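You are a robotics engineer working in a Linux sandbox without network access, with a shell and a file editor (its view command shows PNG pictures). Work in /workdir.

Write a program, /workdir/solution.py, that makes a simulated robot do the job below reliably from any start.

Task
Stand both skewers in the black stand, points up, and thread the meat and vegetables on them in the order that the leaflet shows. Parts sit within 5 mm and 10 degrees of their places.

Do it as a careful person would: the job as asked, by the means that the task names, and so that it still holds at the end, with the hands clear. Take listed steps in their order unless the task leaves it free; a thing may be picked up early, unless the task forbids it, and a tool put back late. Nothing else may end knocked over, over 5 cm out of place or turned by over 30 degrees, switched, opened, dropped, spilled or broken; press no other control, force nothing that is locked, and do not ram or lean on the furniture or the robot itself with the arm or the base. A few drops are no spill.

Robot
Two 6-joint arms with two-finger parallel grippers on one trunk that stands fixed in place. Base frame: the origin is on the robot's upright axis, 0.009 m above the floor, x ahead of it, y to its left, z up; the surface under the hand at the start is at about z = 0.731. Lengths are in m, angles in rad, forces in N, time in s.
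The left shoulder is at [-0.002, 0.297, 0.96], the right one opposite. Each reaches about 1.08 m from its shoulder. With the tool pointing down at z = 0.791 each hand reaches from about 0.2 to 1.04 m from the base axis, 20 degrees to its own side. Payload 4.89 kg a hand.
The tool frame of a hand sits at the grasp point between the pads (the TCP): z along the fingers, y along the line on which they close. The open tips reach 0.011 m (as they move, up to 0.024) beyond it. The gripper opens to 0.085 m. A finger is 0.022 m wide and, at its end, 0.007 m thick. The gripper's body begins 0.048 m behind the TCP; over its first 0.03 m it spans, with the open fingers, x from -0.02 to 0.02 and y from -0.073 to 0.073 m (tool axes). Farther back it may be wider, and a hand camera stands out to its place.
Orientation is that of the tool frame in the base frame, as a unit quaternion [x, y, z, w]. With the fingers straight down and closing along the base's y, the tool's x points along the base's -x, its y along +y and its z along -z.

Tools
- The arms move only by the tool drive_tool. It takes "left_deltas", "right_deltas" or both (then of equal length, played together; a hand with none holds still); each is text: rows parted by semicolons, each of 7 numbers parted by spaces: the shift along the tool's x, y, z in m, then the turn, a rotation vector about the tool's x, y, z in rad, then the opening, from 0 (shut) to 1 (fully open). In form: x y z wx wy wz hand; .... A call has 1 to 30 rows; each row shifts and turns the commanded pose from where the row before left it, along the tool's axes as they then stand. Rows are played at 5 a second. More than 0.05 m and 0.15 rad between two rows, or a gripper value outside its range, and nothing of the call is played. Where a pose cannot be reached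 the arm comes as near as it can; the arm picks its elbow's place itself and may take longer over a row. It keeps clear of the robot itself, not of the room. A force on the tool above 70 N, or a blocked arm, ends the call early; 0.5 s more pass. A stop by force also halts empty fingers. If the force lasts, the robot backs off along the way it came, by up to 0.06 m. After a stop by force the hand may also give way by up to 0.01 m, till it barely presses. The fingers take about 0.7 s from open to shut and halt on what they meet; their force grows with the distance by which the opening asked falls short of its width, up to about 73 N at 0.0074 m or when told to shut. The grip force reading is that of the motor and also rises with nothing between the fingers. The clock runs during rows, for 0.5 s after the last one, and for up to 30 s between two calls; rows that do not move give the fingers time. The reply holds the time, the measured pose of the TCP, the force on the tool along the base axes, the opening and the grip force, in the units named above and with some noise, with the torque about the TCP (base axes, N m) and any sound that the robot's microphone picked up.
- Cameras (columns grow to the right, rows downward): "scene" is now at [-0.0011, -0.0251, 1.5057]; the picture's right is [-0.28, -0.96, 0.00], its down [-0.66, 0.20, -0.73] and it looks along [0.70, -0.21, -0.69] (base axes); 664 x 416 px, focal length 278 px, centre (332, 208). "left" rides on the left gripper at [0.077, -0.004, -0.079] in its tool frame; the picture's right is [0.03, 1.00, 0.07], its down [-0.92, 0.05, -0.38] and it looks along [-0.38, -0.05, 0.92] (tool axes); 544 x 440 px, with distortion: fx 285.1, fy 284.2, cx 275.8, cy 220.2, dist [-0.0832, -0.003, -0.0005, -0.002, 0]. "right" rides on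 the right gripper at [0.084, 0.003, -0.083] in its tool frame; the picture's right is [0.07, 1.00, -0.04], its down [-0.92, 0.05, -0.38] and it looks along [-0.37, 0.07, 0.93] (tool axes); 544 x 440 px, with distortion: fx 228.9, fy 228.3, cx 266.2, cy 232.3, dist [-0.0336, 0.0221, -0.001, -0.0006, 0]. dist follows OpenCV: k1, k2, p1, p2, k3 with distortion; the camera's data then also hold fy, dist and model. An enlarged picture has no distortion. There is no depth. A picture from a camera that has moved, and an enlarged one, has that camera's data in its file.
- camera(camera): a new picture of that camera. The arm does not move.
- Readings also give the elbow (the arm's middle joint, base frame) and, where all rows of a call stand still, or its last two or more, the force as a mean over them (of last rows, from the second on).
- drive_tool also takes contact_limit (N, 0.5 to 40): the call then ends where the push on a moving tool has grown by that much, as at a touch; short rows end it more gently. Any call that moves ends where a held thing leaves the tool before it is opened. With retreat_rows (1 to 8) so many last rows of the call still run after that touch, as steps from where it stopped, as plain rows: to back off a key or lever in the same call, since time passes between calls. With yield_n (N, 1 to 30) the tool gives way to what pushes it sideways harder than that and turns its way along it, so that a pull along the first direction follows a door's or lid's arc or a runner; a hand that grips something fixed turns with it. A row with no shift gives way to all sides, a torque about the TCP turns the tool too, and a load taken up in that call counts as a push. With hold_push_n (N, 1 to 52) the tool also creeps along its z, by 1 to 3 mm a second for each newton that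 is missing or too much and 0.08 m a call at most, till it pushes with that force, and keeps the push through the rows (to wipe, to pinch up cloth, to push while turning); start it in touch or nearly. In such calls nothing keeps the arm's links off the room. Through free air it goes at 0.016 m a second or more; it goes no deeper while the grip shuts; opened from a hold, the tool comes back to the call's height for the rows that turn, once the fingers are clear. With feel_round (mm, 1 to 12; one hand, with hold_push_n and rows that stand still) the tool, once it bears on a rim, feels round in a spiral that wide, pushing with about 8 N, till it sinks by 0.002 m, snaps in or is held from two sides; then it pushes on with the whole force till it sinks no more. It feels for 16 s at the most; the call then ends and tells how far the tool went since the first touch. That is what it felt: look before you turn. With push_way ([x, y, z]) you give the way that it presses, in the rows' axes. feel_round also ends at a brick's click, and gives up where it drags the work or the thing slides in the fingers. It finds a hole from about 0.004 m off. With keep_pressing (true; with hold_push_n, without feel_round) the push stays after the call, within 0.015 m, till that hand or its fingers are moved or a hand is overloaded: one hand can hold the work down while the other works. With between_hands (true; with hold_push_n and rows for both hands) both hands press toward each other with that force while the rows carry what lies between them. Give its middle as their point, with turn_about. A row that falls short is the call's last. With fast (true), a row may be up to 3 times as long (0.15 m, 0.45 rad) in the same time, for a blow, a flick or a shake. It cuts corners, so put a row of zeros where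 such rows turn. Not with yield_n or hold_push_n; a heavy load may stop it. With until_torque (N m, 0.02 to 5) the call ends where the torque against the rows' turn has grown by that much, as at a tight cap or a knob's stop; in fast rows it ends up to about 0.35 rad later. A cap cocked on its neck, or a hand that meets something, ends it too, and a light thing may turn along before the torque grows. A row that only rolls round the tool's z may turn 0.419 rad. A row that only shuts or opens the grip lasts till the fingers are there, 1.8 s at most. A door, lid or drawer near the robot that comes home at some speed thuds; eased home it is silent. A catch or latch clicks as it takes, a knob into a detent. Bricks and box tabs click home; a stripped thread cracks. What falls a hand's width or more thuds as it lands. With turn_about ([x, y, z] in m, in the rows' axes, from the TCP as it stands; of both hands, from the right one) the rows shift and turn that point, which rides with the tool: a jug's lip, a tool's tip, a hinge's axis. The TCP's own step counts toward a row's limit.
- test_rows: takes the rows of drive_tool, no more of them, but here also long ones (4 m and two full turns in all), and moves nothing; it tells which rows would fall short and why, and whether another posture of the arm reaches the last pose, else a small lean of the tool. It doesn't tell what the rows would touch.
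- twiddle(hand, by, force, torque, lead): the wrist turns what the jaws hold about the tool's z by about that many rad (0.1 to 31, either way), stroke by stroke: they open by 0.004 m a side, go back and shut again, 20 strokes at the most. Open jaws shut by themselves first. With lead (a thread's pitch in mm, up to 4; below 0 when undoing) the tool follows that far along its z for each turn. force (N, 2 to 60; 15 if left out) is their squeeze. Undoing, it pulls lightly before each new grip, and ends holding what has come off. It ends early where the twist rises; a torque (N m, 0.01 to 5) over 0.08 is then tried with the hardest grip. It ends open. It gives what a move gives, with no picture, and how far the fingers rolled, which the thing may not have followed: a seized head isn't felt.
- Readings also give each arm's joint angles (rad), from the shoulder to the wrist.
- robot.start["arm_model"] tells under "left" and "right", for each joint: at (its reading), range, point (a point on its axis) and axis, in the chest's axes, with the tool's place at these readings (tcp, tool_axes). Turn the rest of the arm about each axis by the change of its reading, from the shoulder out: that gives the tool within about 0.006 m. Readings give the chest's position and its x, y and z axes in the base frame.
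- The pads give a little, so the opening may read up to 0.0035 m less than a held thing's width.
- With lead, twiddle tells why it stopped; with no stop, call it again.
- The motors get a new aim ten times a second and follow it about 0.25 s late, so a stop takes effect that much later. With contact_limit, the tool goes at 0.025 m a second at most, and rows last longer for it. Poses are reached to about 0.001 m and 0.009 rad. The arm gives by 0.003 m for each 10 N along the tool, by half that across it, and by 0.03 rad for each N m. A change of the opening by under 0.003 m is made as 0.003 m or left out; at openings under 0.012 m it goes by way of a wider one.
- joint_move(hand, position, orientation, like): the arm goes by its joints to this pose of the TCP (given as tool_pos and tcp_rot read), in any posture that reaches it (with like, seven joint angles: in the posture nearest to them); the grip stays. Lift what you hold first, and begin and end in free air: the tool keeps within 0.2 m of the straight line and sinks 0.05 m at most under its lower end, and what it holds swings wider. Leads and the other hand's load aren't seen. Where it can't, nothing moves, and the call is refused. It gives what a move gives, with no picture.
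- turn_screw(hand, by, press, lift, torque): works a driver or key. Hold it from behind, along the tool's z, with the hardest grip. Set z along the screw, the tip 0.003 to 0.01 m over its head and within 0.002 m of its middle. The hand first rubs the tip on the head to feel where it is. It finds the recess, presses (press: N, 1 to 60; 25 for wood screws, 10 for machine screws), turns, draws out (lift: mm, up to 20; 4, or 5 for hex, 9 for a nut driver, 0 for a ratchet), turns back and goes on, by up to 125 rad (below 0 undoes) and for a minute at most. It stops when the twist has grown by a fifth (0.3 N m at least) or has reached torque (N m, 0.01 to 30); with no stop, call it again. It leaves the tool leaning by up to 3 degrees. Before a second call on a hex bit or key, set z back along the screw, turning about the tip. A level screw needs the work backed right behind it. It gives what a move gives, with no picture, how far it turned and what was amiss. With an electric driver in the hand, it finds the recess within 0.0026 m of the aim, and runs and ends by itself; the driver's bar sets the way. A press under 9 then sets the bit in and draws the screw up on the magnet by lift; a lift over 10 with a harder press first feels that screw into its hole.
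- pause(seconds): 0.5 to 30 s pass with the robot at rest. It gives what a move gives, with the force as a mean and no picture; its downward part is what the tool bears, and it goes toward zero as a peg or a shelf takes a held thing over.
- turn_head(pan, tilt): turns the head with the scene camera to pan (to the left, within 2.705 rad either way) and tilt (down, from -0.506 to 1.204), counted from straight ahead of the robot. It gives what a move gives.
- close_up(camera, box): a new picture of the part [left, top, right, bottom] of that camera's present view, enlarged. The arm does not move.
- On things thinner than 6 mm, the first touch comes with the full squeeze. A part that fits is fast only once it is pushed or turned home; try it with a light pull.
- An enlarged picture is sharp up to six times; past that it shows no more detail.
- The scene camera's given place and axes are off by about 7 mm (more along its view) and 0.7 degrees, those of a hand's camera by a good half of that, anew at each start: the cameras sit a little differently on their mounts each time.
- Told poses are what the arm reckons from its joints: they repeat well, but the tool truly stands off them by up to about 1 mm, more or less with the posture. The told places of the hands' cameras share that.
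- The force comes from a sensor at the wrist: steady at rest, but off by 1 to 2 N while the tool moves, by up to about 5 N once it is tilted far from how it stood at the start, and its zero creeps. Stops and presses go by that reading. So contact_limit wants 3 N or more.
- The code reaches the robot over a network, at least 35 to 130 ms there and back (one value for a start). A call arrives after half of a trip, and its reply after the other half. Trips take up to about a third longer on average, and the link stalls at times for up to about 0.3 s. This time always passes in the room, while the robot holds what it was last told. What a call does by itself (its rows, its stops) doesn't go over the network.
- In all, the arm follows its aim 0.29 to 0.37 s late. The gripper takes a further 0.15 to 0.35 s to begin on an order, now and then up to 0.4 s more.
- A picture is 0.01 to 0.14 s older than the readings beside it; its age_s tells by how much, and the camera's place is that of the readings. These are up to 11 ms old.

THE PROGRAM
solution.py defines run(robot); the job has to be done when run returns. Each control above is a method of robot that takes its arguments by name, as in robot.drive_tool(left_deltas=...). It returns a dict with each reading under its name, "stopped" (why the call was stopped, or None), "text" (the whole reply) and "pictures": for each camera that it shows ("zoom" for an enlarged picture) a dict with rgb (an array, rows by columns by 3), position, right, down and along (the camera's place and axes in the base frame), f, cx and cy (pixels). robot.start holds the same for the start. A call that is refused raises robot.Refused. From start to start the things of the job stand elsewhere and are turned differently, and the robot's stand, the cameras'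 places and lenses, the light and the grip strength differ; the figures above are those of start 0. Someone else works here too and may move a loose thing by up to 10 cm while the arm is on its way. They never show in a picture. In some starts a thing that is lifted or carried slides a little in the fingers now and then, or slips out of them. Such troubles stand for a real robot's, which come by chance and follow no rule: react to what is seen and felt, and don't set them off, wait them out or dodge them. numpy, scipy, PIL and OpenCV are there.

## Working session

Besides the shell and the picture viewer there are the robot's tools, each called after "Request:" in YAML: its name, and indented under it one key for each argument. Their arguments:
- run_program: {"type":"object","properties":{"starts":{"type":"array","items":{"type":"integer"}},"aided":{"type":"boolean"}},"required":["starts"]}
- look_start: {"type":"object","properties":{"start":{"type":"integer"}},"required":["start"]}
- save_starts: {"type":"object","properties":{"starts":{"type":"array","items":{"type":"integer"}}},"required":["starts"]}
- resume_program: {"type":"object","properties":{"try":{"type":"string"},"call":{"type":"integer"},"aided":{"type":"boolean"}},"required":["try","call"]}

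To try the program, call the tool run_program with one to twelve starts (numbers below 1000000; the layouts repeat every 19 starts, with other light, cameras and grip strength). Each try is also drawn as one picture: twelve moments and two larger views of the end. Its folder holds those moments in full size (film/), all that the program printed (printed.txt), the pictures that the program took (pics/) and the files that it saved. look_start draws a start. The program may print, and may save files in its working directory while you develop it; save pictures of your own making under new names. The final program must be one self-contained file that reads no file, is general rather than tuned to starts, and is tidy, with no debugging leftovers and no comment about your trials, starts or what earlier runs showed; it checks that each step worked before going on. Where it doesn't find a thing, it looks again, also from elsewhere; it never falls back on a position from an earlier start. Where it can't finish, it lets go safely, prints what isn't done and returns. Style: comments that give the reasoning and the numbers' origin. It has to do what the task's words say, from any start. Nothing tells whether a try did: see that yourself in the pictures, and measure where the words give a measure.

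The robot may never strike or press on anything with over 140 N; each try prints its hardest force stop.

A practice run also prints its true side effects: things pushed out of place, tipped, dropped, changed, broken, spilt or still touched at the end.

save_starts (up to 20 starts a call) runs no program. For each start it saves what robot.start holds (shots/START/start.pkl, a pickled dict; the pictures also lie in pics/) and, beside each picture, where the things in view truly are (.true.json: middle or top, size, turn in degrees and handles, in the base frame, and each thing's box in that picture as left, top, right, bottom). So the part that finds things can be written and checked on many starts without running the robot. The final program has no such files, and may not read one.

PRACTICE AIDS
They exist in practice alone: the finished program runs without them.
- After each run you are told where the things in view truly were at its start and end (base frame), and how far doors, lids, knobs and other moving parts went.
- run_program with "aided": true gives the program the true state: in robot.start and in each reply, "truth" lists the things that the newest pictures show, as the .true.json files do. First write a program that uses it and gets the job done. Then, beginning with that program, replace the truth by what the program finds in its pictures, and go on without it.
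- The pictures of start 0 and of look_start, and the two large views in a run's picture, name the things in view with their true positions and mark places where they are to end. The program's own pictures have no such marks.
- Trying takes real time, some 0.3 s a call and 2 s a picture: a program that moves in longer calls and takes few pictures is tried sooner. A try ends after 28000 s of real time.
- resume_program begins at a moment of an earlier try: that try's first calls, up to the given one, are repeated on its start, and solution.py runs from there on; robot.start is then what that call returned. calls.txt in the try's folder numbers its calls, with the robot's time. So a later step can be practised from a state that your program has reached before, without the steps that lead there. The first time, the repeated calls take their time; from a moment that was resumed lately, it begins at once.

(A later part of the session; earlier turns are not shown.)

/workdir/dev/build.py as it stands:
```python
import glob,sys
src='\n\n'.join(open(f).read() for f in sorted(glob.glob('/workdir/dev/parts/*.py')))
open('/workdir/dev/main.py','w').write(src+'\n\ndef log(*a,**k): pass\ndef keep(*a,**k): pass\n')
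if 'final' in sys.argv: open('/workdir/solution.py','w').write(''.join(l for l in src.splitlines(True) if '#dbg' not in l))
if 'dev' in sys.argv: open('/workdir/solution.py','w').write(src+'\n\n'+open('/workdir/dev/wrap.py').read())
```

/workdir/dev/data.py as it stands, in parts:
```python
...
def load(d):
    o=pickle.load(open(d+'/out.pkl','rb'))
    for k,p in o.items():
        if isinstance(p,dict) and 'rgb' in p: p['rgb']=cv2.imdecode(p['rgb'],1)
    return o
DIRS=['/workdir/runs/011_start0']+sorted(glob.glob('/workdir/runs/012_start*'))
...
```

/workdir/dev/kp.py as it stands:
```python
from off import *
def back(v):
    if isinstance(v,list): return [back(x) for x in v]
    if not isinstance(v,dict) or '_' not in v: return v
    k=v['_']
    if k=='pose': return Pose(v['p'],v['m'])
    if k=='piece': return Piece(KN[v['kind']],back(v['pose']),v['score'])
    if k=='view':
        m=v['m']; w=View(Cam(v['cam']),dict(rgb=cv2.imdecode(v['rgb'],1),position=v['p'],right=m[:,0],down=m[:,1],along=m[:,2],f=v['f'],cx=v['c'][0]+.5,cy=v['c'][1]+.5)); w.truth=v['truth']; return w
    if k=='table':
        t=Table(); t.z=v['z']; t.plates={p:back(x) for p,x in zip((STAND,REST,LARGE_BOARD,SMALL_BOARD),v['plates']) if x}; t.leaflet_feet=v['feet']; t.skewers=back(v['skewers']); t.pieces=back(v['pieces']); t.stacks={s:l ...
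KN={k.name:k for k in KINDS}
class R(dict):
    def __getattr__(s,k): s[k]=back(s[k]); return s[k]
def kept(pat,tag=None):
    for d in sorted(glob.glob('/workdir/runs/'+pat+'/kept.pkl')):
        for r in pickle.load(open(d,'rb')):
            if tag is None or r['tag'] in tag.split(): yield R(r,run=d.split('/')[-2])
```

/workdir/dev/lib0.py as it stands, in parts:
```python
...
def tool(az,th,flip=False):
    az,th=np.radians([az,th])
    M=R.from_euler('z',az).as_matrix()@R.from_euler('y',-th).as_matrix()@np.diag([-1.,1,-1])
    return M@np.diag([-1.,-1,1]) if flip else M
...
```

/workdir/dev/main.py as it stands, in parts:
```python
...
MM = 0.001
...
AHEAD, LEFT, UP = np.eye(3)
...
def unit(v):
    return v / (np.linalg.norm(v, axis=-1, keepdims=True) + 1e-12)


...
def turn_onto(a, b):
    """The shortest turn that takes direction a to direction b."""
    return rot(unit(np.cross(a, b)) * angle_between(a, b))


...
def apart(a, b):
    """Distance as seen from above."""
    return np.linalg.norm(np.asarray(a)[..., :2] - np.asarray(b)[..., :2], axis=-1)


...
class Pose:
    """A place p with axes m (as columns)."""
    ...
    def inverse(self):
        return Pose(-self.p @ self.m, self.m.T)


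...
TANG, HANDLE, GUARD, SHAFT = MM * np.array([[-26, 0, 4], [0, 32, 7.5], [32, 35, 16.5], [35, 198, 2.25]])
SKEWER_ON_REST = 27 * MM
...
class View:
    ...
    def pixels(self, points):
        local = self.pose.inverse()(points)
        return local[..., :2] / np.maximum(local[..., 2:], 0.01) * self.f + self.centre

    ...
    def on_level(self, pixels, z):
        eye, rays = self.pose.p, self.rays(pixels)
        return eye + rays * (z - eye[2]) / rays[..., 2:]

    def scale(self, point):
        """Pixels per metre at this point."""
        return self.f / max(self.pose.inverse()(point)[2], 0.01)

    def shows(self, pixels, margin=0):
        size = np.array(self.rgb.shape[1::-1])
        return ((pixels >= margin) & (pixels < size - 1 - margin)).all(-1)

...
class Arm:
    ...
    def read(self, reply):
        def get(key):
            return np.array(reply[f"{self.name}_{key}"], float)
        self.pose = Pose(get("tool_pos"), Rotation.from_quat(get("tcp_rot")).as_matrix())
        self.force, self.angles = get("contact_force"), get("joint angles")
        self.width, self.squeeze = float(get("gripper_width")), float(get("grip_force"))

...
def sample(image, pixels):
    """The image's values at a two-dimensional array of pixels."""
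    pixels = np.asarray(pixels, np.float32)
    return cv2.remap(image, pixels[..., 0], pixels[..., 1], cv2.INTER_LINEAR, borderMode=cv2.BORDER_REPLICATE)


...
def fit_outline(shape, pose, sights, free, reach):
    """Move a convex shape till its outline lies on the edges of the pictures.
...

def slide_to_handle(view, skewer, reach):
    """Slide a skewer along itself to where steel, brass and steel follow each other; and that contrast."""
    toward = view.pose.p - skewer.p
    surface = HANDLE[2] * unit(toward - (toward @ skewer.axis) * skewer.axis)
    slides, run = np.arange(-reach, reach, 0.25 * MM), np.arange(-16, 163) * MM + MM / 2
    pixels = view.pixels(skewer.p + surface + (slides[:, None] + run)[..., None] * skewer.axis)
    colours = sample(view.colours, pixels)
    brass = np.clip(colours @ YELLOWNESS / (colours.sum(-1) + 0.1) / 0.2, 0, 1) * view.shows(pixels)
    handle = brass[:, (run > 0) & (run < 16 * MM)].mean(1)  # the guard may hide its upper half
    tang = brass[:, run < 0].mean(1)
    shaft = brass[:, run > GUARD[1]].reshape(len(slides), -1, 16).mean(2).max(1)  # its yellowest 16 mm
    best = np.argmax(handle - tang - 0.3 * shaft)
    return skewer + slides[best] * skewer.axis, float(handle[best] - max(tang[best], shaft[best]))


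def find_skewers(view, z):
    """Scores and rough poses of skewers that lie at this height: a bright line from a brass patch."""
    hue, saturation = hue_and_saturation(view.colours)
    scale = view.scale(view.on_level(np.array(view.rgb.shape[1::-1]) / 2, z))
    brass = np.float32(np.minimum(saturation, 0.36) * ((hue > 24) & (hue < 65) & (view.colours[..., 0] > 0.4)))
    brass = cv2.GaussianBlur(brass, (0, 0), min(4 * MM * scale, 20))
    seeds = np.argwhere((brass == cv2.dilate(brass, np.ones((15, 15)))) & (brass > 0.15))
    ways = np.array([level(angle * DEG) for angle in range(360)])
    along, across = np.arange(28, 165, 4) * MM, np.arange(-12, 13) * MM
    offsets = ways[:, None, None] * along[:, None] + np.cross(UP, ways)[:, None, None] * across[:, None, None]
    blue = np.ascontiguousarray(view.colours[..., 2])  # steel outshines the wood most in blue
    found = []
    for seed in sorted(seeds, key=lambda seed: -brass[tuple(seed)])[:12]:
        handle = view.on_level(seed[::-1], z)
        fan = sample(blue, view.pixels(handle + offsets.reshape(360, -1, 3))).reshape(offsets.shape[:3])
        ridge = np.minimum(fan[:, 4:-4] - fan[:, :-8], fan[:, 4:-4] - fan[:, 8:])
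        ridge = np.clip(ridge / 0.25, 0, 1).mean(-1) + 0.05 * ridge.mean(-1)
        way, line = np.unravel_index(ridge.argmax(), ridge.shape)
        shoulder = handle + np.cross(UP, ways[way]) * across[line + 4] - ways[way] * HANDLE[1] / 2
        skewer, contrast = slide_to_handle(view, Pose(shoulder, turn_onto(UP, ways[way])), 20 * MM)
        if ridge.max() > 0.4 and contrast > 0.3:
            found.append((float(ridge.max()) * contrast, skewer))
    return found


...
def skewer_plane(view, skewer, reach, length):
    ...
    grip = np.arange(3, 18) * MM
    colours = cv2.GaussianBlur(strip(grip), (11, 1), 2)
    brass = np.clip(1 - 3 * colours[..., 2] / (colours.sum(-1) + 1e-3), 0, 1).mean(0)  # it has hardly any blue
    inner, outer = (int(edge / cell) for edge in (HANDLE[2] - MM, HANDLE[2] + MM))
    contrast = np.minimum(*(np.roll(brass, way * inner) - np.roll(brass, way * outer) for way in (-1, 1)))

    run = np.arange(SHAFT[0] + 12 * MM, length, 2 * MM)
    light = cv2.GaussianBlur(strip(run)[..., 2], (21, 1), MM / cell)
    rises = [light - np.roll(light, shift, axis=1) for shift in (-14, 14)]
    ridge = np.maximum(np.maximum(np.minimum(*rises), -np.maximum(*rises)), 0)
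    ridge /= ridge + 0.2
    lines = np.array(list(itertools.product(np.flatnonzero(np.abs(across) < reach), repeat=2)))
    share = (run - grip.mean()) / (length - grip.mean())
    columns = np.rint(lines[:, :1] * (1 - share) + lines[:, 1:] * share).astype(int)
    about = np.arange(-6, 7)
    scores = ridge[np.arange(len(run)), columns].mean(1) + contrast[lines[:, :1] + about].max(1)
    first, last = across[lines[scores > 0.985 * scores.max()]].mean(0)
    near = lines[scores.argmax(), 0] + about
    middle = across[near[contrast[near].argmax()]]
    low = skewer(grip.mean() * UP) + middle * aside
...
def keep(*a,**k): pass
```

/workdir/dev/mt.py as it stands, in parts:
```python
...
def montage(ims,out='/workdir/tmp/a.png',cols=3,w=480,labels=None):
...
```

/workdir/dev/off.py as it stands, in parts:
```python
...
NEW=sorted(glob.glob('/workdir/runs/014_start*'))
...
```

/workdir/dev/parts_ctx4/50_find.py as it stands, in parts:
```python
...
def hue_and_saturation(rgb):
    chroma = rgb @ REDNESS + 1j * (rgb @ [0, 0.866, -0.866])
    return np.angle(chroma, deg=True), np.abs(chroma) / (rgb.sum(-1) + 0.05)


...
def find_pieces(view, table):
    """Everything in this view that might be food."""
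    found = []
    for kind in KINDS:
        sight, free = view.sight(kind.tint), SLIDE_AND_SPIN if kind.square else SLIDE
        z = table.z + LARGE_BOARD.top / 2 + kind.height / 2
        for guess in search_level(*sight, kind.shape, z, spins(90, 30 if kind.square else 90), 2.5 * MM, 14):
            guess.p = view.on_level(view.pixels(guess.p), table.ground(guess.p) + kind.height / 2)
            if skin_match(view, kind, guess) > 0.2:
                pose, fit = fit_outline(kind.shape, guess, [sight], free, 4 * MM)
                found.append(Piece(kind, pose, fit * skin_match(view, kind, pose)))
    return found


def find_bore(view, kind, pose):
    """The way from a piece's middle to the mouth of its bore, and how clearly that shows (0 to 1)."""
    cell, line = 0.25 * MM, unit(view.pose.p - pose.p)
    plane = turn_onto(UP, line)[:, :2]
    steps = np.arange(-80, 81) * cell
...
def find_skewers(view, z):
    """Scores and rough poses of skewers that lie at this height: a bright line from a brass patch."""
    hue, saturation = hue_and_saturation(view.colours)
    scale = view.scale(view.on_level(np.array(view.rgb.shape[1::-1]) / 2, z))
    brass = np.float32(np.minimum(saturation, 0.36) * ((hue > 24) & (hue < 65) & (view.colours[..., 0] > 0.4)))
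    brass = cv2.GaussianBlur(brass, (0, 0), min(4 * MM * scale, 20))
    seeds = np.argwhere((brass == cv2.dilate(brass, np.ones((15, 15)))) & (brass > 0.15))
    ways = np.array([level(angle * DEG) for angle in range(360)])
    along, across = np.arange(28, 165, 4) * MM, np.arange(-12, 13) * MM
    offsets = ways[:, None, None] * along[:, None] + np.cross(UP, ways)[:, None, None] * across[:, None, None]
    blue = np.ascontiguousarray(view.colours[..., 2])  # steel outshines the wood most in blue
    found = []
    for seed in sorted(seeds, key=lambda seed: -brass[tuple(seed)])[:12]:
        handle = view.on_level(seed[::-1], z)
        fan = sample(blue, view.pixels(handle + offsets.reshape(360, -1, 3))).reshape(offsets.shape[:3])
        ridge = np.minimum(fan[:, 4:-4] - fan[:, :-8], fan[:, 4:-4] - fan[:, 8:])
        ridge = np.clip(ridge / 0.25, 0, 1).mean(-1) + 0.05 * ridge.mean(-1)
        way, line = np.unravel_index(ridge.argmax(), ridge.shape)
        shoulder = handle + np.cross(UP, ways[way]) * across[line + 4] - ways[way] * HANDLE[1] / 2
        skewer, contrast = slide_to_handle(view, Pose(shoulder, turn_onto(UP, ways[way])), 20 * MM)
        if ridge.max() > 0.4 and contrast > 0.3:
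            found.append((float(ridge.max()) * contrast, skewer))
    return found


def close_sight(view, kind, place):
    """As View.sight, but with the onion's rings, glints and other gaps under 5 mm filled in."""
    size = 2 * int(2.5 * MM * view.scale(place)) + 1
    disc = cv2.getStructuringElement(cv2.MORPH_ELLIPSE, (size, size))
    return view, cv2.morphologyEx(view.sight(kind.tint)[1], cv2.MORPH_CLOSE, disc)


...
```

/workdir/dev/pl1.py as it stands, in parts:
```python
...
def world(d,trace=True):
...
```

View /workdir/tmp/a.png

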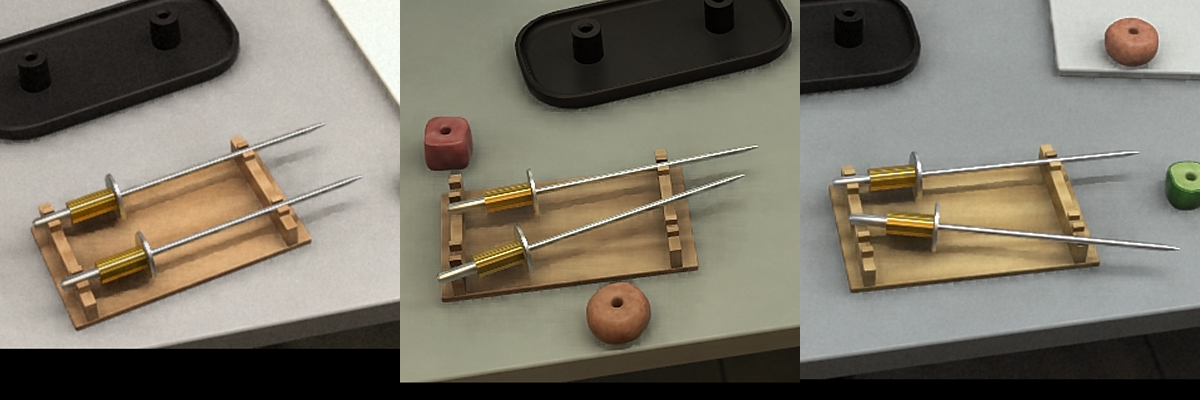

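```bash
cd /workdir/dev && cat > sk9.py <<'E'
from kp import *
from data import DIRS
from pl1 import world
import main,os
def cases():
    if os.path.exists('skc.pkl'): return pickle.load(open('skc.pkl','rb'))
    C=[]
    for d in DIRS+NEW:
        V,T,t=world(d,False); C.append((d[-12:],[V['tile%d'%i] for i in range(3)],t.z,T))
    for d in sorted(glob.glob('../runs/02[38]*')+glob.glob('../runs/03[4-9]*')+glob.glob('../runs/0[4-9]*')):
        r=next(kept(d.split('/')[-1],'survey'),None)
        if r and r.wide.truth: C.append((r.run,r.parts,r.table.z,r.wide.truth+[x for v in r.parts for x in v.truth]))
    for c in C:
        for v in c[1]: v.__dict__.pop('colours',None); v.__dict__.pop('raw',None)
    pickle.dump(C,open('skc.pkl','wb')); return C
if __name__=='__main__':
  for name,views,z,T in cases():
    X={tuple(t['centre']) for t in T if 'steel' in t['name']}; F=[g for v in views for g in find_skewers(v,z+SKEWER_ON_REST) if v.shows(v.pixels(g[1].p),.02*v.scale(g[1].p)) and g[1].p[0]<.95]
    F.sort(key=lambda g:-g[0]); keep=[]
    for s,k in F:
        if not any(apart(o.inverse()(k([UP * GUARD[1], UP * 0.12])), UP).max() < 12 * MM for _,o in keep): keep.append((s,k))
    print(name[-4:],' '.join('%.2f/%.0f'%(s,min(np.linalg.norm(k(UP*.086)-x) for x in X)/MM) for s,k in keep[:3]),end=' | ')
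E
python sk9.py; python - <<'E'
p='parts/50_find.py'; s=open(p).read()
s=s.replace('''        ridge = np.minimum(fan[:, 4:-4] - fan[:, :-8], fan[:, 4:-4] - fan[:, 8:])
        ridge = np.clip(ridge / 0.25, 0, 1).mean(-1) + 0.05 * ridge.mean(-1)
''','''        ridge = ridges(fan, 4)[:, 4:-4].mean(-1) / (1 + (across[4:-4] / (12 * MM)) ** 2)
''').replace("if ridge.max() > 0.4 and contrast > 0.3:","if ridge.max() > 0.15 and contrast > 0.3:")
s=s.replace('''    rises = [light - np.roll(light, shift, axis=1) for shift in (-14, 14)]
    ridge = np.maximum(np.maximum(np.minimum(*rises), -np.maximum(*rises)), 0)
    ridge /= ridge + 0.2
''','''    ridge = ridges(light, 14)
''')
s=s.replace('''def slide_to_handle''','''def ridges(image, columns):
    """From 0 to 1, how much each pixel is lighter, or darker, than both of those so many columns aside."""
    rises = [image - np.roll(image, shift, axis=1) for shift in (-columns, columns)]
    ridge = np.maximum(np.maximum(np.minimum(*rises), -np.maximum(*rises)), 0)
    return ridge / (ridge + 0.2)


def slide_to_handle''')
open(p,'w').write(s)
E
python build.py; echo; echo; python sk9.py
```

```text
art0 0.90/5 0.72/5 | art1 0.84/1 0.82/1 | rt11 0.77/3 0.66/2 | rt16 0.72/4 0.56/5 | rt18 0.87/10 0.81/8 | art3 0.90/2 0.49/2 | art4 0.83/1 0.81/0 | art5 0.84/3 0.74/2 | art8 0.88/3 0.85/4 | rt10 1.00/1 0.67/1 0.47/944 | rt12 0.95/1 0.71/3 0.48/17 | rt13 0.96/1 0.93/2 | rt14 1.00/1 0.98/0 | rt15 0.77/2 0.43/1 | rt17 0.97/1 0.89/1 0.52/31 | rt28 0.95/1 0.95/0 | art6 0.86/2 0.84/2 | art7 0.83/3 0.67/2 | t106 0.97/2 0.76/1 | t200 1.01/4 1.00/4 | t201 0.43/1 | t202 0.98/2 0.76/2 0.20/21 | t203 0.89/1 0.86/1 | t204 1.01/1 0.95/1 | t205 0.88/3 0.85/3 | 

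art0 0.53/5 0.29/29 0.15/31 | art1 0.56/2 0.50/1 | rt11 0.43/3 0.20/3 | rt16 0.40/4 0.35/5 | rt18 0.42/8 0.42/9 | art3 0.56/2 0.48/2 | art4 0.48/1 0.36/0 | art5 0.58/3 0.48/2 | art8 0.50/2 0.38/3 | rt10 0.35/0 0.31/945 0.18/1 | rt12 0.56/2 0.55/1 0.25/17 | rt13 0.55/1 0.53/2 | rt14 0.55/1 0.53/0 | rt15 0.46/2 0.21/1 | rt17 0.47/1 0.27/1 0.22/22 | rt28 0.56/1 0.36/1 0.12/42 | art6 0.42/1 0.40/2 | art7 0.47/3 0.39/2 | t106 0.52/1 0.46/1 0.15/76 | t200 0.59/4 0.54/3 | t201 0.32/1 0.13/72 0.09/79 | t202 0.48/2 0.35/17 0.21/2 | t203 0.53/1 0.31/2 | t204 0.58/1 0.55/0 | t205 0.56/3 0.35/2 | 
```

```bash
cd /workdir/dev && cat > d3.py <<'E'
from sk9 import *
ims=[[],[],[]]
for name,views,z,T in cases():
  if name[-4:] in('t201','art0','rt10','rt15'):
    X=np.mean([t['centre'] for t in T if 'steel' in t['name']],0); v=views[1]
    g=np.stack(np.meshgrid(X[0]-np.arange(-70,70)*MM,X[1]-np.arange(-150,150)*MM,z+.027,indexing='ij'),-1)[:,:,0]
    c=sample(v.colours,v.pixels(g)); b=1-3*c[...,2]/(c.sum(-1)+1e-3)
    ims[0].append(np.uint8(np.clip(c[...,::-1]*150,0,255))); ims[1].append(np.uint8(np.clip(b*255,0,255))); ims[2].append(np.uint8(np.clip((c[...,1]-c[...,2])/(c.sum(-1)+.1)*600,0,255)))
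montage(sum(ims,[]),cols=4,w=300)
E
python d3.py
```

```text
(no output)
```

View /workdir/tmp/a.png

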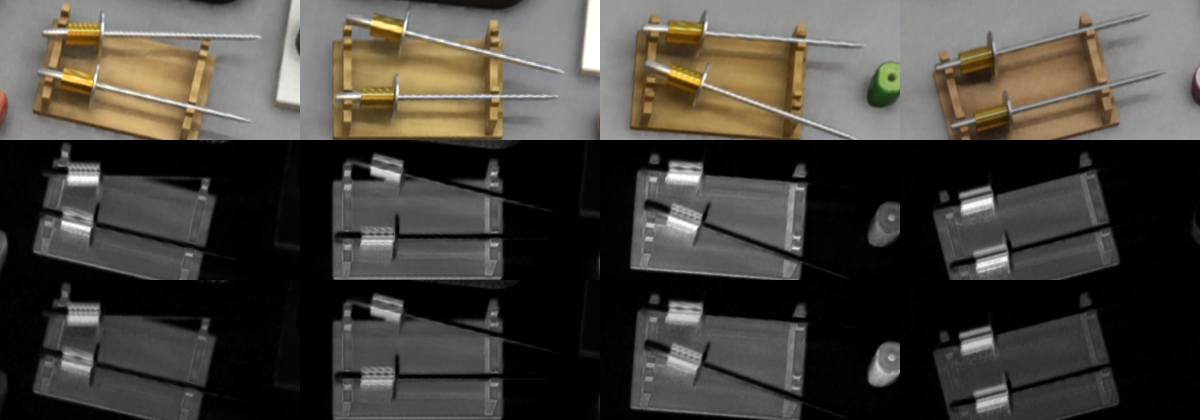

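```bash
cd /workdir/dev && python - <<'E'
p='parts/50_find.py'; s=open(p).read()
a=s.index("    blue = np.ascontiguousarray"); b=s.index("def close_sight")
s=s[:a]+'''    found = []
    for seed in sorted(seeds, key=lambda seed: -brass[tuple(seed)])[:12]:
        handle = view.on_level(seed[::-1], z)
        fan = sample(view.colours, view.pixels(handle + offsets.reshape(360, -1, 3))).reshape(offsets.shape)
        grey = np.clip(1.5 - 10 * hue_and_saturation(fan)[1], 0, 1)
        blue = fan[..., 2]  # steel outshines the wood most in blue
        steel = ((ridges(blue, 4) + ridges(blue, 2)) * grey).mean(-1) * grey.mean(-1) * (np.abs(across) < 8.5 * MM)
        way, line = np.unravel_index(steel.argmax(), steel.shape)
        shoulder = handle + np.cross(UP, ways[way]) * across[line] - ways[way] * HANDLE[1] / 2
        skewer, contrast = slide_to_handle(view, Pose(shoulder, turn_onto(UP, ways[way])), 20 * MM)
        if steel.max() > 0.2 and contrast > 0.3:
            found.append((float(steel.max()) * contrast, skewer))
    return found


'''+s[b:]
open(p,'w').write(s)
E
python build.py; time python sk9.py
```

```text
art0 1.20/5 0.99/5 | art1 1.10/2 1.01/1 | rt11 1.16/3 0.98/3 | rt16 0.98/4 0.79/5 | rt18 1.12/10 0.89/8 | art3 1.27/2 1.03/2 | art4 1.08/1 0.88/0 0.15/138 | art5 1.27/3 1.26/1 | art8 1.19/4 1.14/3 | rt10 1.51/1 0.97/1 | rt12 1.19/2 1.17/1 | rt13 1.37/1 1.18/2 0.12/158 | rt14 1.40/1 1.21/0 | rt15 0.97/2 0.46/1 | rt17 1.35/1 1.16/1 | rt28 1.25/1 1.13/0 | art6 1.05/2 0.80/2 | art7 1.09/3 0.95/3 | t106 1.29/1 1.25/2 | t200 1.46/4 1.43/4 | t201 0.95/1 0.54/1 | t202 1.34/2 1.28/2 0.19/26 | t203 1.26/1 1.09/1 | t204 1.44/1 1.26/1 | t205 1.18/3 1.08/3 | 
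real	0m13.607s
user	0m12.498s
sys	0m1.917s
```

```bash
cd /workdir
cd dev && cat > ih3.py <<'E'
from kp import *
import collections,main
rng=np.random.default_rng(0)
def meas(v,K,P,f,close):
    tint=K.tint-2*K.tint.mean()
    sight=v.sight(tint)
    if close: 
        size = 2 * int(close * MM * v.scale(P.p)) + 1; sight=(v,cv2.morphologyEx(sight[1], cv2.MORPH_CLOSE, cv2.getStructuringElement(cv2.MORPH_ELLIPSE, (size, size))))
    pose,fit=max((fit_outline(K.shape,P+f*s*MM,[sight],(1,1,1,0,0,K.square),4*MM) for s in (0,-4,4,-8,8)),key=lambda x:x[1])
    return pose,fit
RR=list(kept('028*','taken carried hover'))+list(kept('023*','taken carried hover'))
np.set_printoptions(precision=1)
for close in (0,2.5):
  S=collections.defaultdict(list)
  for r in RR:
    K=KN[r.kind]; P=r.tool@r.grip; f=unit(np.cross(r.tool.m[:,1],P.axis)); A=np.array([-f,r.tool.m[:,1],P.axis])
    pose,fit=meas(r.view,K,P+(r.tag!='taken')*(f*rng.uniform(-7,7)+UP*rng.uniform(-5,10))*MM,f,close)
    c=A@(pose.p-P.p)/MM
    if r.tag=='taken': c0=c; S[K.name,'taken'].append([*c,fit]); continue
    if '203' in r.run and K is TOMATO: print('lost %.2f'%fit,end=' '); continue
    S[K.name,r.tag].append([*(c-c0),fit])
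  print()
  for K in KINDS: print(K.name[:4],*['%s %s %.2f'%(t[:3],np.abs(np.array(S[K.name,t])[:,:3]).max(0),np.array(S[K.name,t])[:,3].min()) for t in ('taken','carried','hover')])
E
python ih3.py
```

```text
lost 0.06 lost 0.13 lost 0.12 lost 0.10 
onio tak [0.5 0.3 1.9] 0.91 car [0.4 0.4 1.3] 0.91 hov [0.7 0.3 0.9] 0.90
lamb tak [1.3 0.7 2.9] 0.60 car [0.9 0.6 2.8] 0.68 hov [1.1 0.8 2.5] 0.70
pepp tak [0.6 0.3 1.8] 0.78 car [0.4 0.2 0.9] 0.78 hov [0.4 0.3 1.3] 0.72
toma tak [0.3 0.6 1. ] 0.50 car [0.7 0.2 0.6] 0.68 hov [0.3 0.6 0.5] 0.63
aube tak [1.7 1.1 7.9] 0.95 car [0.6 0.4 0.3] 0.95 hov [0.3 0.3 0.5] 0.95
koft tak [0.4 0.9 1.7] 0.48 car [ 5.1  0.5 15.7] 0.46 hov [0.3 0.5 0.6] 0.59
lost 0.17 lost 0.13 lost 0.11 lost 0.09 
onio tak [0.5 0.4 2.1] 0.91 car [0.6 0.4 1.2] 0.59 hov [0.7 0.4 0.9] 0.89
lamb tak [1.4 0.7 3.1] 0.59 car [0.8 0.6 2.6] 0.60 hov [1.1 0.8 2.7] 0.67
pepp tak [0.7 0.3 2. ] 0.77 car [0.4 0.2 0.8] 0.77 hov [0.3 0.3 1. ] 0.74
toma tak [0.4 0.6 1. ] 0.49 car [0.7 0.2 1.3] 0.62 hov [0.3 0.6 0.6] 0.61
aube tak [1.8 1.1 8.5] 0.96 car [0.5 0.5 0.5] 0.74 hov [0.3 0.3 0.8] 0.94
koft tak [0.5 1.  1.8] 0.45 car [ 5.1  0.7 15.8] 0.40 hov [0.3 0.5 1.1] 0.55
```

```bash
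cd /workdir && ls && wc -l dev/parts/*.py
```

```text
dev
pics
runs
shots
solution.py
start0
tmp
   87 dev/parts/10_geometry.py
   71 dev/parts/15_things.py
  198 dev/parts/20_robot.py
   61 dev/parts/30_calib.py
   93 dev/parts/40_fit.py
  187 dev/parts/50_find.py
  143 dev/parts/60_table.py
  101 dev/parts/70_plan.py
  348 dev/parts/80_cook.py
 1289 total
```

```bash
cd /workdir && cat dev/parts/10_geometry.py dev/parts/15_things.py
```

```text
import collections
import contextlib
import functools
import itertools
from dataclasses import dataclass, field

import cv2
import numpy as np
from scipy.spatial.transform import Rotation

MM = 0.001
DEG = np.pi / 180
AHEAD, LEFT, UP = np.eye(3)


# ---------------------------------------------------------------- geometry

def unit(v):
    return v / (np.linalg.norm(v, axis=-1, keepdims=True) + 1e-12)


def rot(vector):
    return Rotation.from_rotvec(vector).as_matrix()


def bearing(v):
    return np.arctan2(v[1], v[0])


def level(angle):
    """The level unit vector with this bearing."""
    return np.array([np.cos(angle), np.sin(angle), 0.0])


def angle_between(a, b):
    return np.arccos(np.clip(unit(a) @ unit(b), -1, 1))


def turn_onto(a, b):
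    """The shortest turn that takes direction a to direction b."""
    return rot(unit(np.cross(a, b)) * angle_between(a, b))


def at_height(point, z):
    return np.array([point[0], point[1], z])


def apart(a, b):
    """Distance as seen from above."""
    return np.linalg.norm(np.asarray(a)[..., :2] - np.asarray(b)[..., :2], axis=-1)


@dataclass(eq=False)
class Pose:
    """A place p with axes m (as columns)."""
    p: np.ndarray
    m: np.ndarray = field(default_factory=lambda: np.eye(3))

    def __call__(self, points):
        return np.asarray(points) @ self.m.T + self.p

    def __matmul__(self, other):
        return Pose(self(other.p), self.m @ other.m)

    def __add__(self, shift):
        return Pose(self.p + shift, self.m)

    @property
    def axis(self):
        return self.m[:, 2]

    def inverse(self):
        return Pose(-self.p @ self.m, self.m.T)


def hand_axes(heading, tilt, roll=np.pi):
    """Fingers tilted from straight down toward a heading; roll pi puts the camera on top."""
    return rot(UP * heading) @ rot(-LEFT * tilt) @ np.diag([-1.0, 1, -1]) @ rot(UP * roll)


def pose_with(axes, tool_point, place):
    """The tool pose with these axes that has its tool_point at this place."""
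    return Pose(place - axes @ tool_point, axes)


class Setback(Exception):
    """A step did not work; looking again and repeating it may."""
# ---------------------------------------------------------------- the things of the job

def lump(width, height, rounding, squareness=2.0):
    """Points on a solid about z (sizes in mm) with rounded rims; squareness 2 makes it round."""
    turn, rim = np.linspace(0, 2 * np.pi, 40, endpoint=False), np.linspace(0, np.pi / 2, 7)
    ring = np.column_stack([np.cos(turn), np.sin(turn), 0 * turn])
    ring /= np.linalg.norm(ring, squareness, axis=1, keepdims=True)
    return MM * np.vstack([ring * (width / 2 - rounding * (1 - np.cos(a)))
                           + side * UP * (height / 2 - rounding * (1 - np.sin(a))) for a in rim for side in (-1, 1)])


# Weights for red, green and blue. Those of a hue sum to zero, so grey in any light gives zero.
REDNESS = np.array([1, -0.5, -0.5])
GREENNESS = np.array([-0.5, 1, -0.5])
YELLOWNESS = np.array([0.8, 0.2, -1])
DARKNESS = -np.ones(3) / 3


@dataclass(eq=False)
class Kind:
    """A kind of food. Each piece is alike above and below, with a 7 mm bore along its z."""
    name: str
    shape: np.ndarray
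    girth: float          # the opening at which the pads first feel it, across its flats
    tint: np.ndarray      # scaled so that the skin stands out from the table by about 1
    hue: tuple            # range of the skin's hue in degrees, red being 0
    saturation: tuple     # range of its chroma over the sum of red, green and blue
    square: bool = False

    @property
    def height(self):
        return np.ptp(self.shape[:, 2])

    @property
    def radius(self):
        return apart(self.shape, UP).max()


ONION = Kind("onion", lump(37.8, 16, 2), 38.3 * MM, REDNESS / 0.17, (-46, -3), (0.03, 0.22))
LAMB = Kind("lamb", lump(32.4, 28, 5, 4.1), 32.5 * MM, REDNESS / 0.3, (-14, 15), (0.17, 0.33), square=True)
PEPPER = Kind("pepper", lump(31.3, 20, 2.7, 2.6), 31.5 * MM, GREENNESS / 0.2, (68, 120), (0.1, 0.35), square=True)
TOMATO = Kind("tomato", lump(39.8, 32, 14.5), 36.2 * MM, REDNESS / 0.6, (-16, 24), (0.37, 1))
AUBERGINE = Kind("aubergine", lump(45.3, 26, 1.7), 45.5 * MM, DARKNESS / 0.7 + YELLOWNESS / 0.3, (-180, 180), (0, 0.13))
KOFTE = Kind("kofte", lump(41.5, 24, 9), 39.8 * MM, REDNESS / 0.3, (1, 26), (0.12, 0.27))
KINDS = (ONION, LAMB, PEPPER, TOMATO, AUBERGINE, KOFTE)

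# The leaflet's order from the guard up: the lamb shish on the left, the aubergine kebab on the right.
RECIPES = ((ONION, LAMB, PEPPER, LAMB, TOMATO), (AUBERGINE, KOFTE, AUBERGINE, KOFTE, TOMATO))


class Plate:
    """A flat thing with rounded corners (sizes in mm), its long side along y, its origin on the table."""

    def __init__(self, length, width, corner, low, high, tint):
        self.corner, self.top, self.tint = corner * MM, high * MM, tint
        self.core = MM * np.array([width / 2 - corner, length / 2 - corner])
        arc = np.array([self.corner * level(angle) + [*self.core, 0] for angle in np.linspace(0, np.pi / 2, 10)])
        self.shape = np.vstack([arc * [x, y, 0] + UP * z * MM for x in (-1, 1) for y in (-1, 1) for z in (low, high)])


STAND = Plate(220, 110, 41, 3, 14, DARKNESS / 0.6)
REST = Plate(175, 100, 1, 0, 6, YELLOWNESS / 0.4)
LARGE_BOARD = Plate(268.5, 178.5, 1, 9, 10, -DARKNESS / 0.4)
SMALL_BOARD = Plate(198.5, 178.5, 1, 9, 10, -DARKNESS / 0.4)

# A skewer's z runs toward its point, from the shoulder on which it seats. Parts: from, to, radius.
TANG, HANDLE, GUARD, SHAFT = MM * np.array([[-26, 0, 4], [0, 32, 7.5], [32, 35, 16.5], [35, 198, 2.25]])
SKEWER_ON_REST = 27 * MM
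SOCKETS = MM * np.array([[0, 55, 36], [0, -55, 36]])  # their mouths in the stand's frame, left and right

WITHIN_REACH = ((0.5, 1.12), (-1.0, 0.6))  # x and y of the table that a tilted hand can work on
```

```bash
cd /workdir && cat dev/parts/20_robot.py
```

```text
# ---------------------------------------------------------------- cameras and arms

def camera_pose(picture):
    axes = np.column_stack([picture["right"], picture["down"], picture["along"]])
    return Pose(np.array(picture["position"], float), axes)


class View:
    """An enlarged picture. These have no distortion, so a pinhole model is exact."""

    def __init__(self, camera, picture):
        self.camera = camera
        self.rgb = np.ascontiguousarray(picture["rgb"], np.uint8)
        self.told = camera_pose(picture)
        self.f = picture["f"]
        # The camera's data count from the picture's corner, arrays from a pixel's middle.
        self.centre = np.array([picture["cx"], picture["cy"]]) - 0.5

    @property
    def pose(self):
        return self.told @ self.camera.error

    def pixels(self, points):
        local = self.pose.inverse()(points)
        return local[..., :2] / np.maximum(local[..., 2:], 0.01) * self.f + self.centre

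    def rays(self, pixels):
        xy = (np.asarray(pixels, float) - self.centre) / self.f
        return unit(np.concatenate([xy, np.ones_like(xy[..., :1])], -1)) @ self.pose.m.T

    def on_level(self, pixels, z):
        eye, rays = self.pose.p, self.rays(pixels)
        return eye + rays * (z - eye[2]) / rays[..., 2:]

    def scale(self, point):
        """Pixels per metre at this point."""
        return self.f / max(self.pose.inverse()(point)[2], 0.01)

    def shows(self, pixels, margin=0):
        size = np.array(self.rgb.shape[1::-1])
        return ((pixels >= margin) & (pixels < size - 1 - margin)).all(-1)

    def colours(self):
        """The picture divided by its commonest near-grey, so that the table is about (1, 1, 1)."""
        rgb = cv2.GaussianBlur(self.rgb.astype(np.float32), (0, 0), 0.7)
        some = rgb[::4, ::4].reshape(-1, 3)
        light = some.mean(1)
        grey = (np.ptp(some, axis=1) < 0.36 * light) & (light > 0.55 * np.percentile(light, 75)) & (some.max(1) < 250)
        if grey.sum() < 200:
            return rgb / max(np.median(light), 1)
        return rgb / (np.median(some[grey] / light[grey, None], 0) * np.median(light[grey]))

    def sight(self, tint):
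        """This view, and an image that tells how much of a tint each pixel has."""
        return self, self.colours @ np.float32(tint)


class Camera:
    def __init__(self, robot, name, arm=None):
        self.robot, self.name, self.arm = robot, name, arm
        picture = robot.start["pictures"][name]
        self.size = np.array(picture["rgb"].shape[1::-1], float)
        self.f, self.centre = picture["f"], np.array([picture["cx"], picture["cy"]])
        self.mount = self.carrier().inverse() @ camera_pose(picture)
        self.error = Pose(np.zeros(3))

    def carrier(self):
        return self.arm.pose if self.arm else Pose(np.zeros(3))

    def look(self, point, radius):
        """A picture enlarged so far that it just holds a ball of this radius."""
        local = (self.carrier() @ self.mount @ self.error).inverse()(point)
        depth = max(local[2], 0.01)
        half_rows = self.f * radius * np.linalg.norm(local) / depth ** 2
        half = self.size * np.clip(half_rows / self.size[1], 1 / 12, 1 / 2)  # sharp up to 6 times
        middle = np.clip(local[:2] / depth * self.f + self.centre, half, self.size - half)
        box = [float(v) for v in (*(middle - half), *(middle + half))]
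        view = View(self, self.robot.close_up(camera=self.name, box=box)["pictures"]["zoom"])
        if not self.arm:
            self.mount = view.told  # the head may have turned
        return view


class Arm:
    # Link lengths, from the joint axes in robot.start["arm_model"].
    SIDESTEP, UPPER, FORE, CRANK, HAND = 0.134, 0.425, 0.392, 0.100, 0.242
    FULLY_OPEN = 0.085

    def __init__(self, robot, name):
        self.robot, self.name = robot, name
        self.side = 1 if name == "left" else -1
        self.model = robot.start["arm_model"][name]
        self.base = np.add(robot.start["chest position"], self.model["point"][0])
        self.ranges = np.array(self.model["range"])
        self.read(robot.start)
        self.aim, self.opening = self.pose, self.width
        self.camera = Camera(robot, name, self)

    def read(self, reply):
        def get(key):
            return np.array(reply[f"{self.name}_{key}"], float)
        self.pose = Pose(get("tool_pos"), Rotation.from_quat(get("tcp_rot")).as_matrix())
        self.force, self.angles = get("contact_force"), get("joint angles")
        self.width, self.squeeze = float(get("gripper_width")), float(get("grip_force"))

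    def posture(self, pose):
        """Joint angles (elbow up, wrist unflipped) and the wrist's links; None if out of reach."""
        z = pose.axis
        wrist = pose.p - self.HAND * z
        reach = apart(wrist, self.base)
        if reach < 0.2:
            return None
        swivel = bearing(wrist - self.base) + self.side * np.arcsin(self.SIDESTEP / reach)
        out = level(swivel)
        across = np.cross(UP, out)
        crank = unit(np.cross(z, across))
        bend = wrist - self.CRANK * crank
        far, high = (bend - self.base) @ out, (bend - self.base)[2]
        cosine = (far ** 2 + high ** 2 - self.UPPER ** 2 - self.FORE ** 2) / (2 * self.UPPER * self.FORE)
        if abs(cosine) > 0.97:  # a nearly straight elbow follows rows badly
            return None
        elbow = np.arccos(cosine)
        shoulder = np.arctan2(far, high) - np.arctan2(self.FORE * np.sin(elbow), self.UPPER + self.FORE * cosine)
        roll = np.arctan2(np.cross(crank, pose.m[:, 0]) @ z, -crank @ pose.m[:, 0])
        angles = np.array([-self.side * swivel, shoulder, 0.0, elbow,
                           shoulder + elbow + np.arctan2(crank[2], crank @ out),
                           np.arccos(-self.side * z @ across), self.side * roll])
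        margin = np.minimum(angles - self.ranges[:, 0], self.ranges[:, 1] - angles)
        if np.delete(margin, 2).min() < 0.03:  # the third reading is a fixed joint
            return None
        forearm_end = self.base + far * out + high * UP
        forearm = np.sin(shoulder + elbow) * out + np.cos(shoulder + elbow) * UP
        return angles, [wrist, bend, forearm_end, forearm_end - 0.2 * forearm]

    def reaches(self, *poses):
        """Whether all these poses can be had in turn without the wrist unwinding."""
        postures = [self.posture(pose) for pose in poses]
        return all(postures) and np.ptp([angles[6] for angles, _ in postures]) < 2

    def swing(self, pose, splits=3):
        """Go by the joints; both ends have to be in free air."""
        posture = self.posture(pose)
        if not posture:
            raise Setback(f"a place is out of the {self.name} arm's reach")
        try:
            reply = self.robot.joint_move(hand=self.name, position=pose.p.tolist(), like=posture[0].tolist(),
                                          orientation=Rotation.from_matrix(pose.m).as_quat().tolist())
        except self.robot.Refused as refusal:
            log('refused', splits, refusal)  #dbg
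            if not splits:
                raise Setback(f"a move was refused: {refusal}") from None
            # A wide turn of the wrist would let the tool sink too far, half of it does not.
            changes = (self.angles + posture[0]) / 2 - self.model["at"]
            turn = functools.reduce(np.matmul, rot(changes[:, None] * self.model["axis"]))
            self.swing(Pose((self.pose.p + pose.p) / 2, turn @ np.transpose(self.model["tool_axes"])), splits - 1)
            self.swing(pose, splits - 1)
            return
        self.read(reply)
        self.aim = self.pose if reply["stopped"] else pose
        if reply["stopped"]:
            raise Setback(reply["stopped"])

    def drive(self, pose, step=0.04, rest=0, **guards):
        """Go straight in rows of at most this step, then stand for some; tells why it stopped early."""
        shift = pose.p - self.aim.p
        turn = Rotation.from_matrix(self.aim.m.T @ pose.m).as_rotvec()
        count = int(np.ceil(max(np.linalg.norm(shift) / step, np.linalg.norm(turn) / 0.12, 1)))
        grip = np.clip(self.opening / self.FULLY_OPEN, 0, 1)
        rows = [[*(shift / count @ self.aim.m @ rot(turn * i / count)), *(turn / count), grip] for i in range(count)]
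        rows += [[0] * 6 + [grip]] * rest
        for first in range(0, len(rows), 30):
            text = ";".join(" ".join(f"{v:.6f}" for v in row) for row in rows[first:first + 30])
            reply = self.robot.drive_tool(**{f"{self.name}_deltas": text}, **guards)
            self.read(reply)
            if reply["stopped"] or "out of reach" in reply["text"]:
                self.aim = self.pose  # after a stop, rows count from where the tool stands
                return reply["stopped"] or f"a place is out of the {self.name} arm's reach"
        self.aim = pose
        return None

    def move(self, pose, **how):
        """Drive where nothing should be in the way."""
        stopped = self.drive(pose, **how)
        if stopped:
            raise Setback(stopped)

    def jaws(self, opening, rest=4):
        self.opening = opening
        return self.drive(self.aim, rest=rest)  # the gripper may begin 0.75 s late

    def feel(self):
        """The grip force. One reading is off by 0.3 N, so unless it is plainly nothing, three are taken."""
        readings = [self.squeeze]
        while len(readings) < 3 and np.mean(readings) > 0.15:
            self.read(self.robot.pause(seconds=0.5))
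            readings.append(self.squeeze)
        return np.mean(readings)
```

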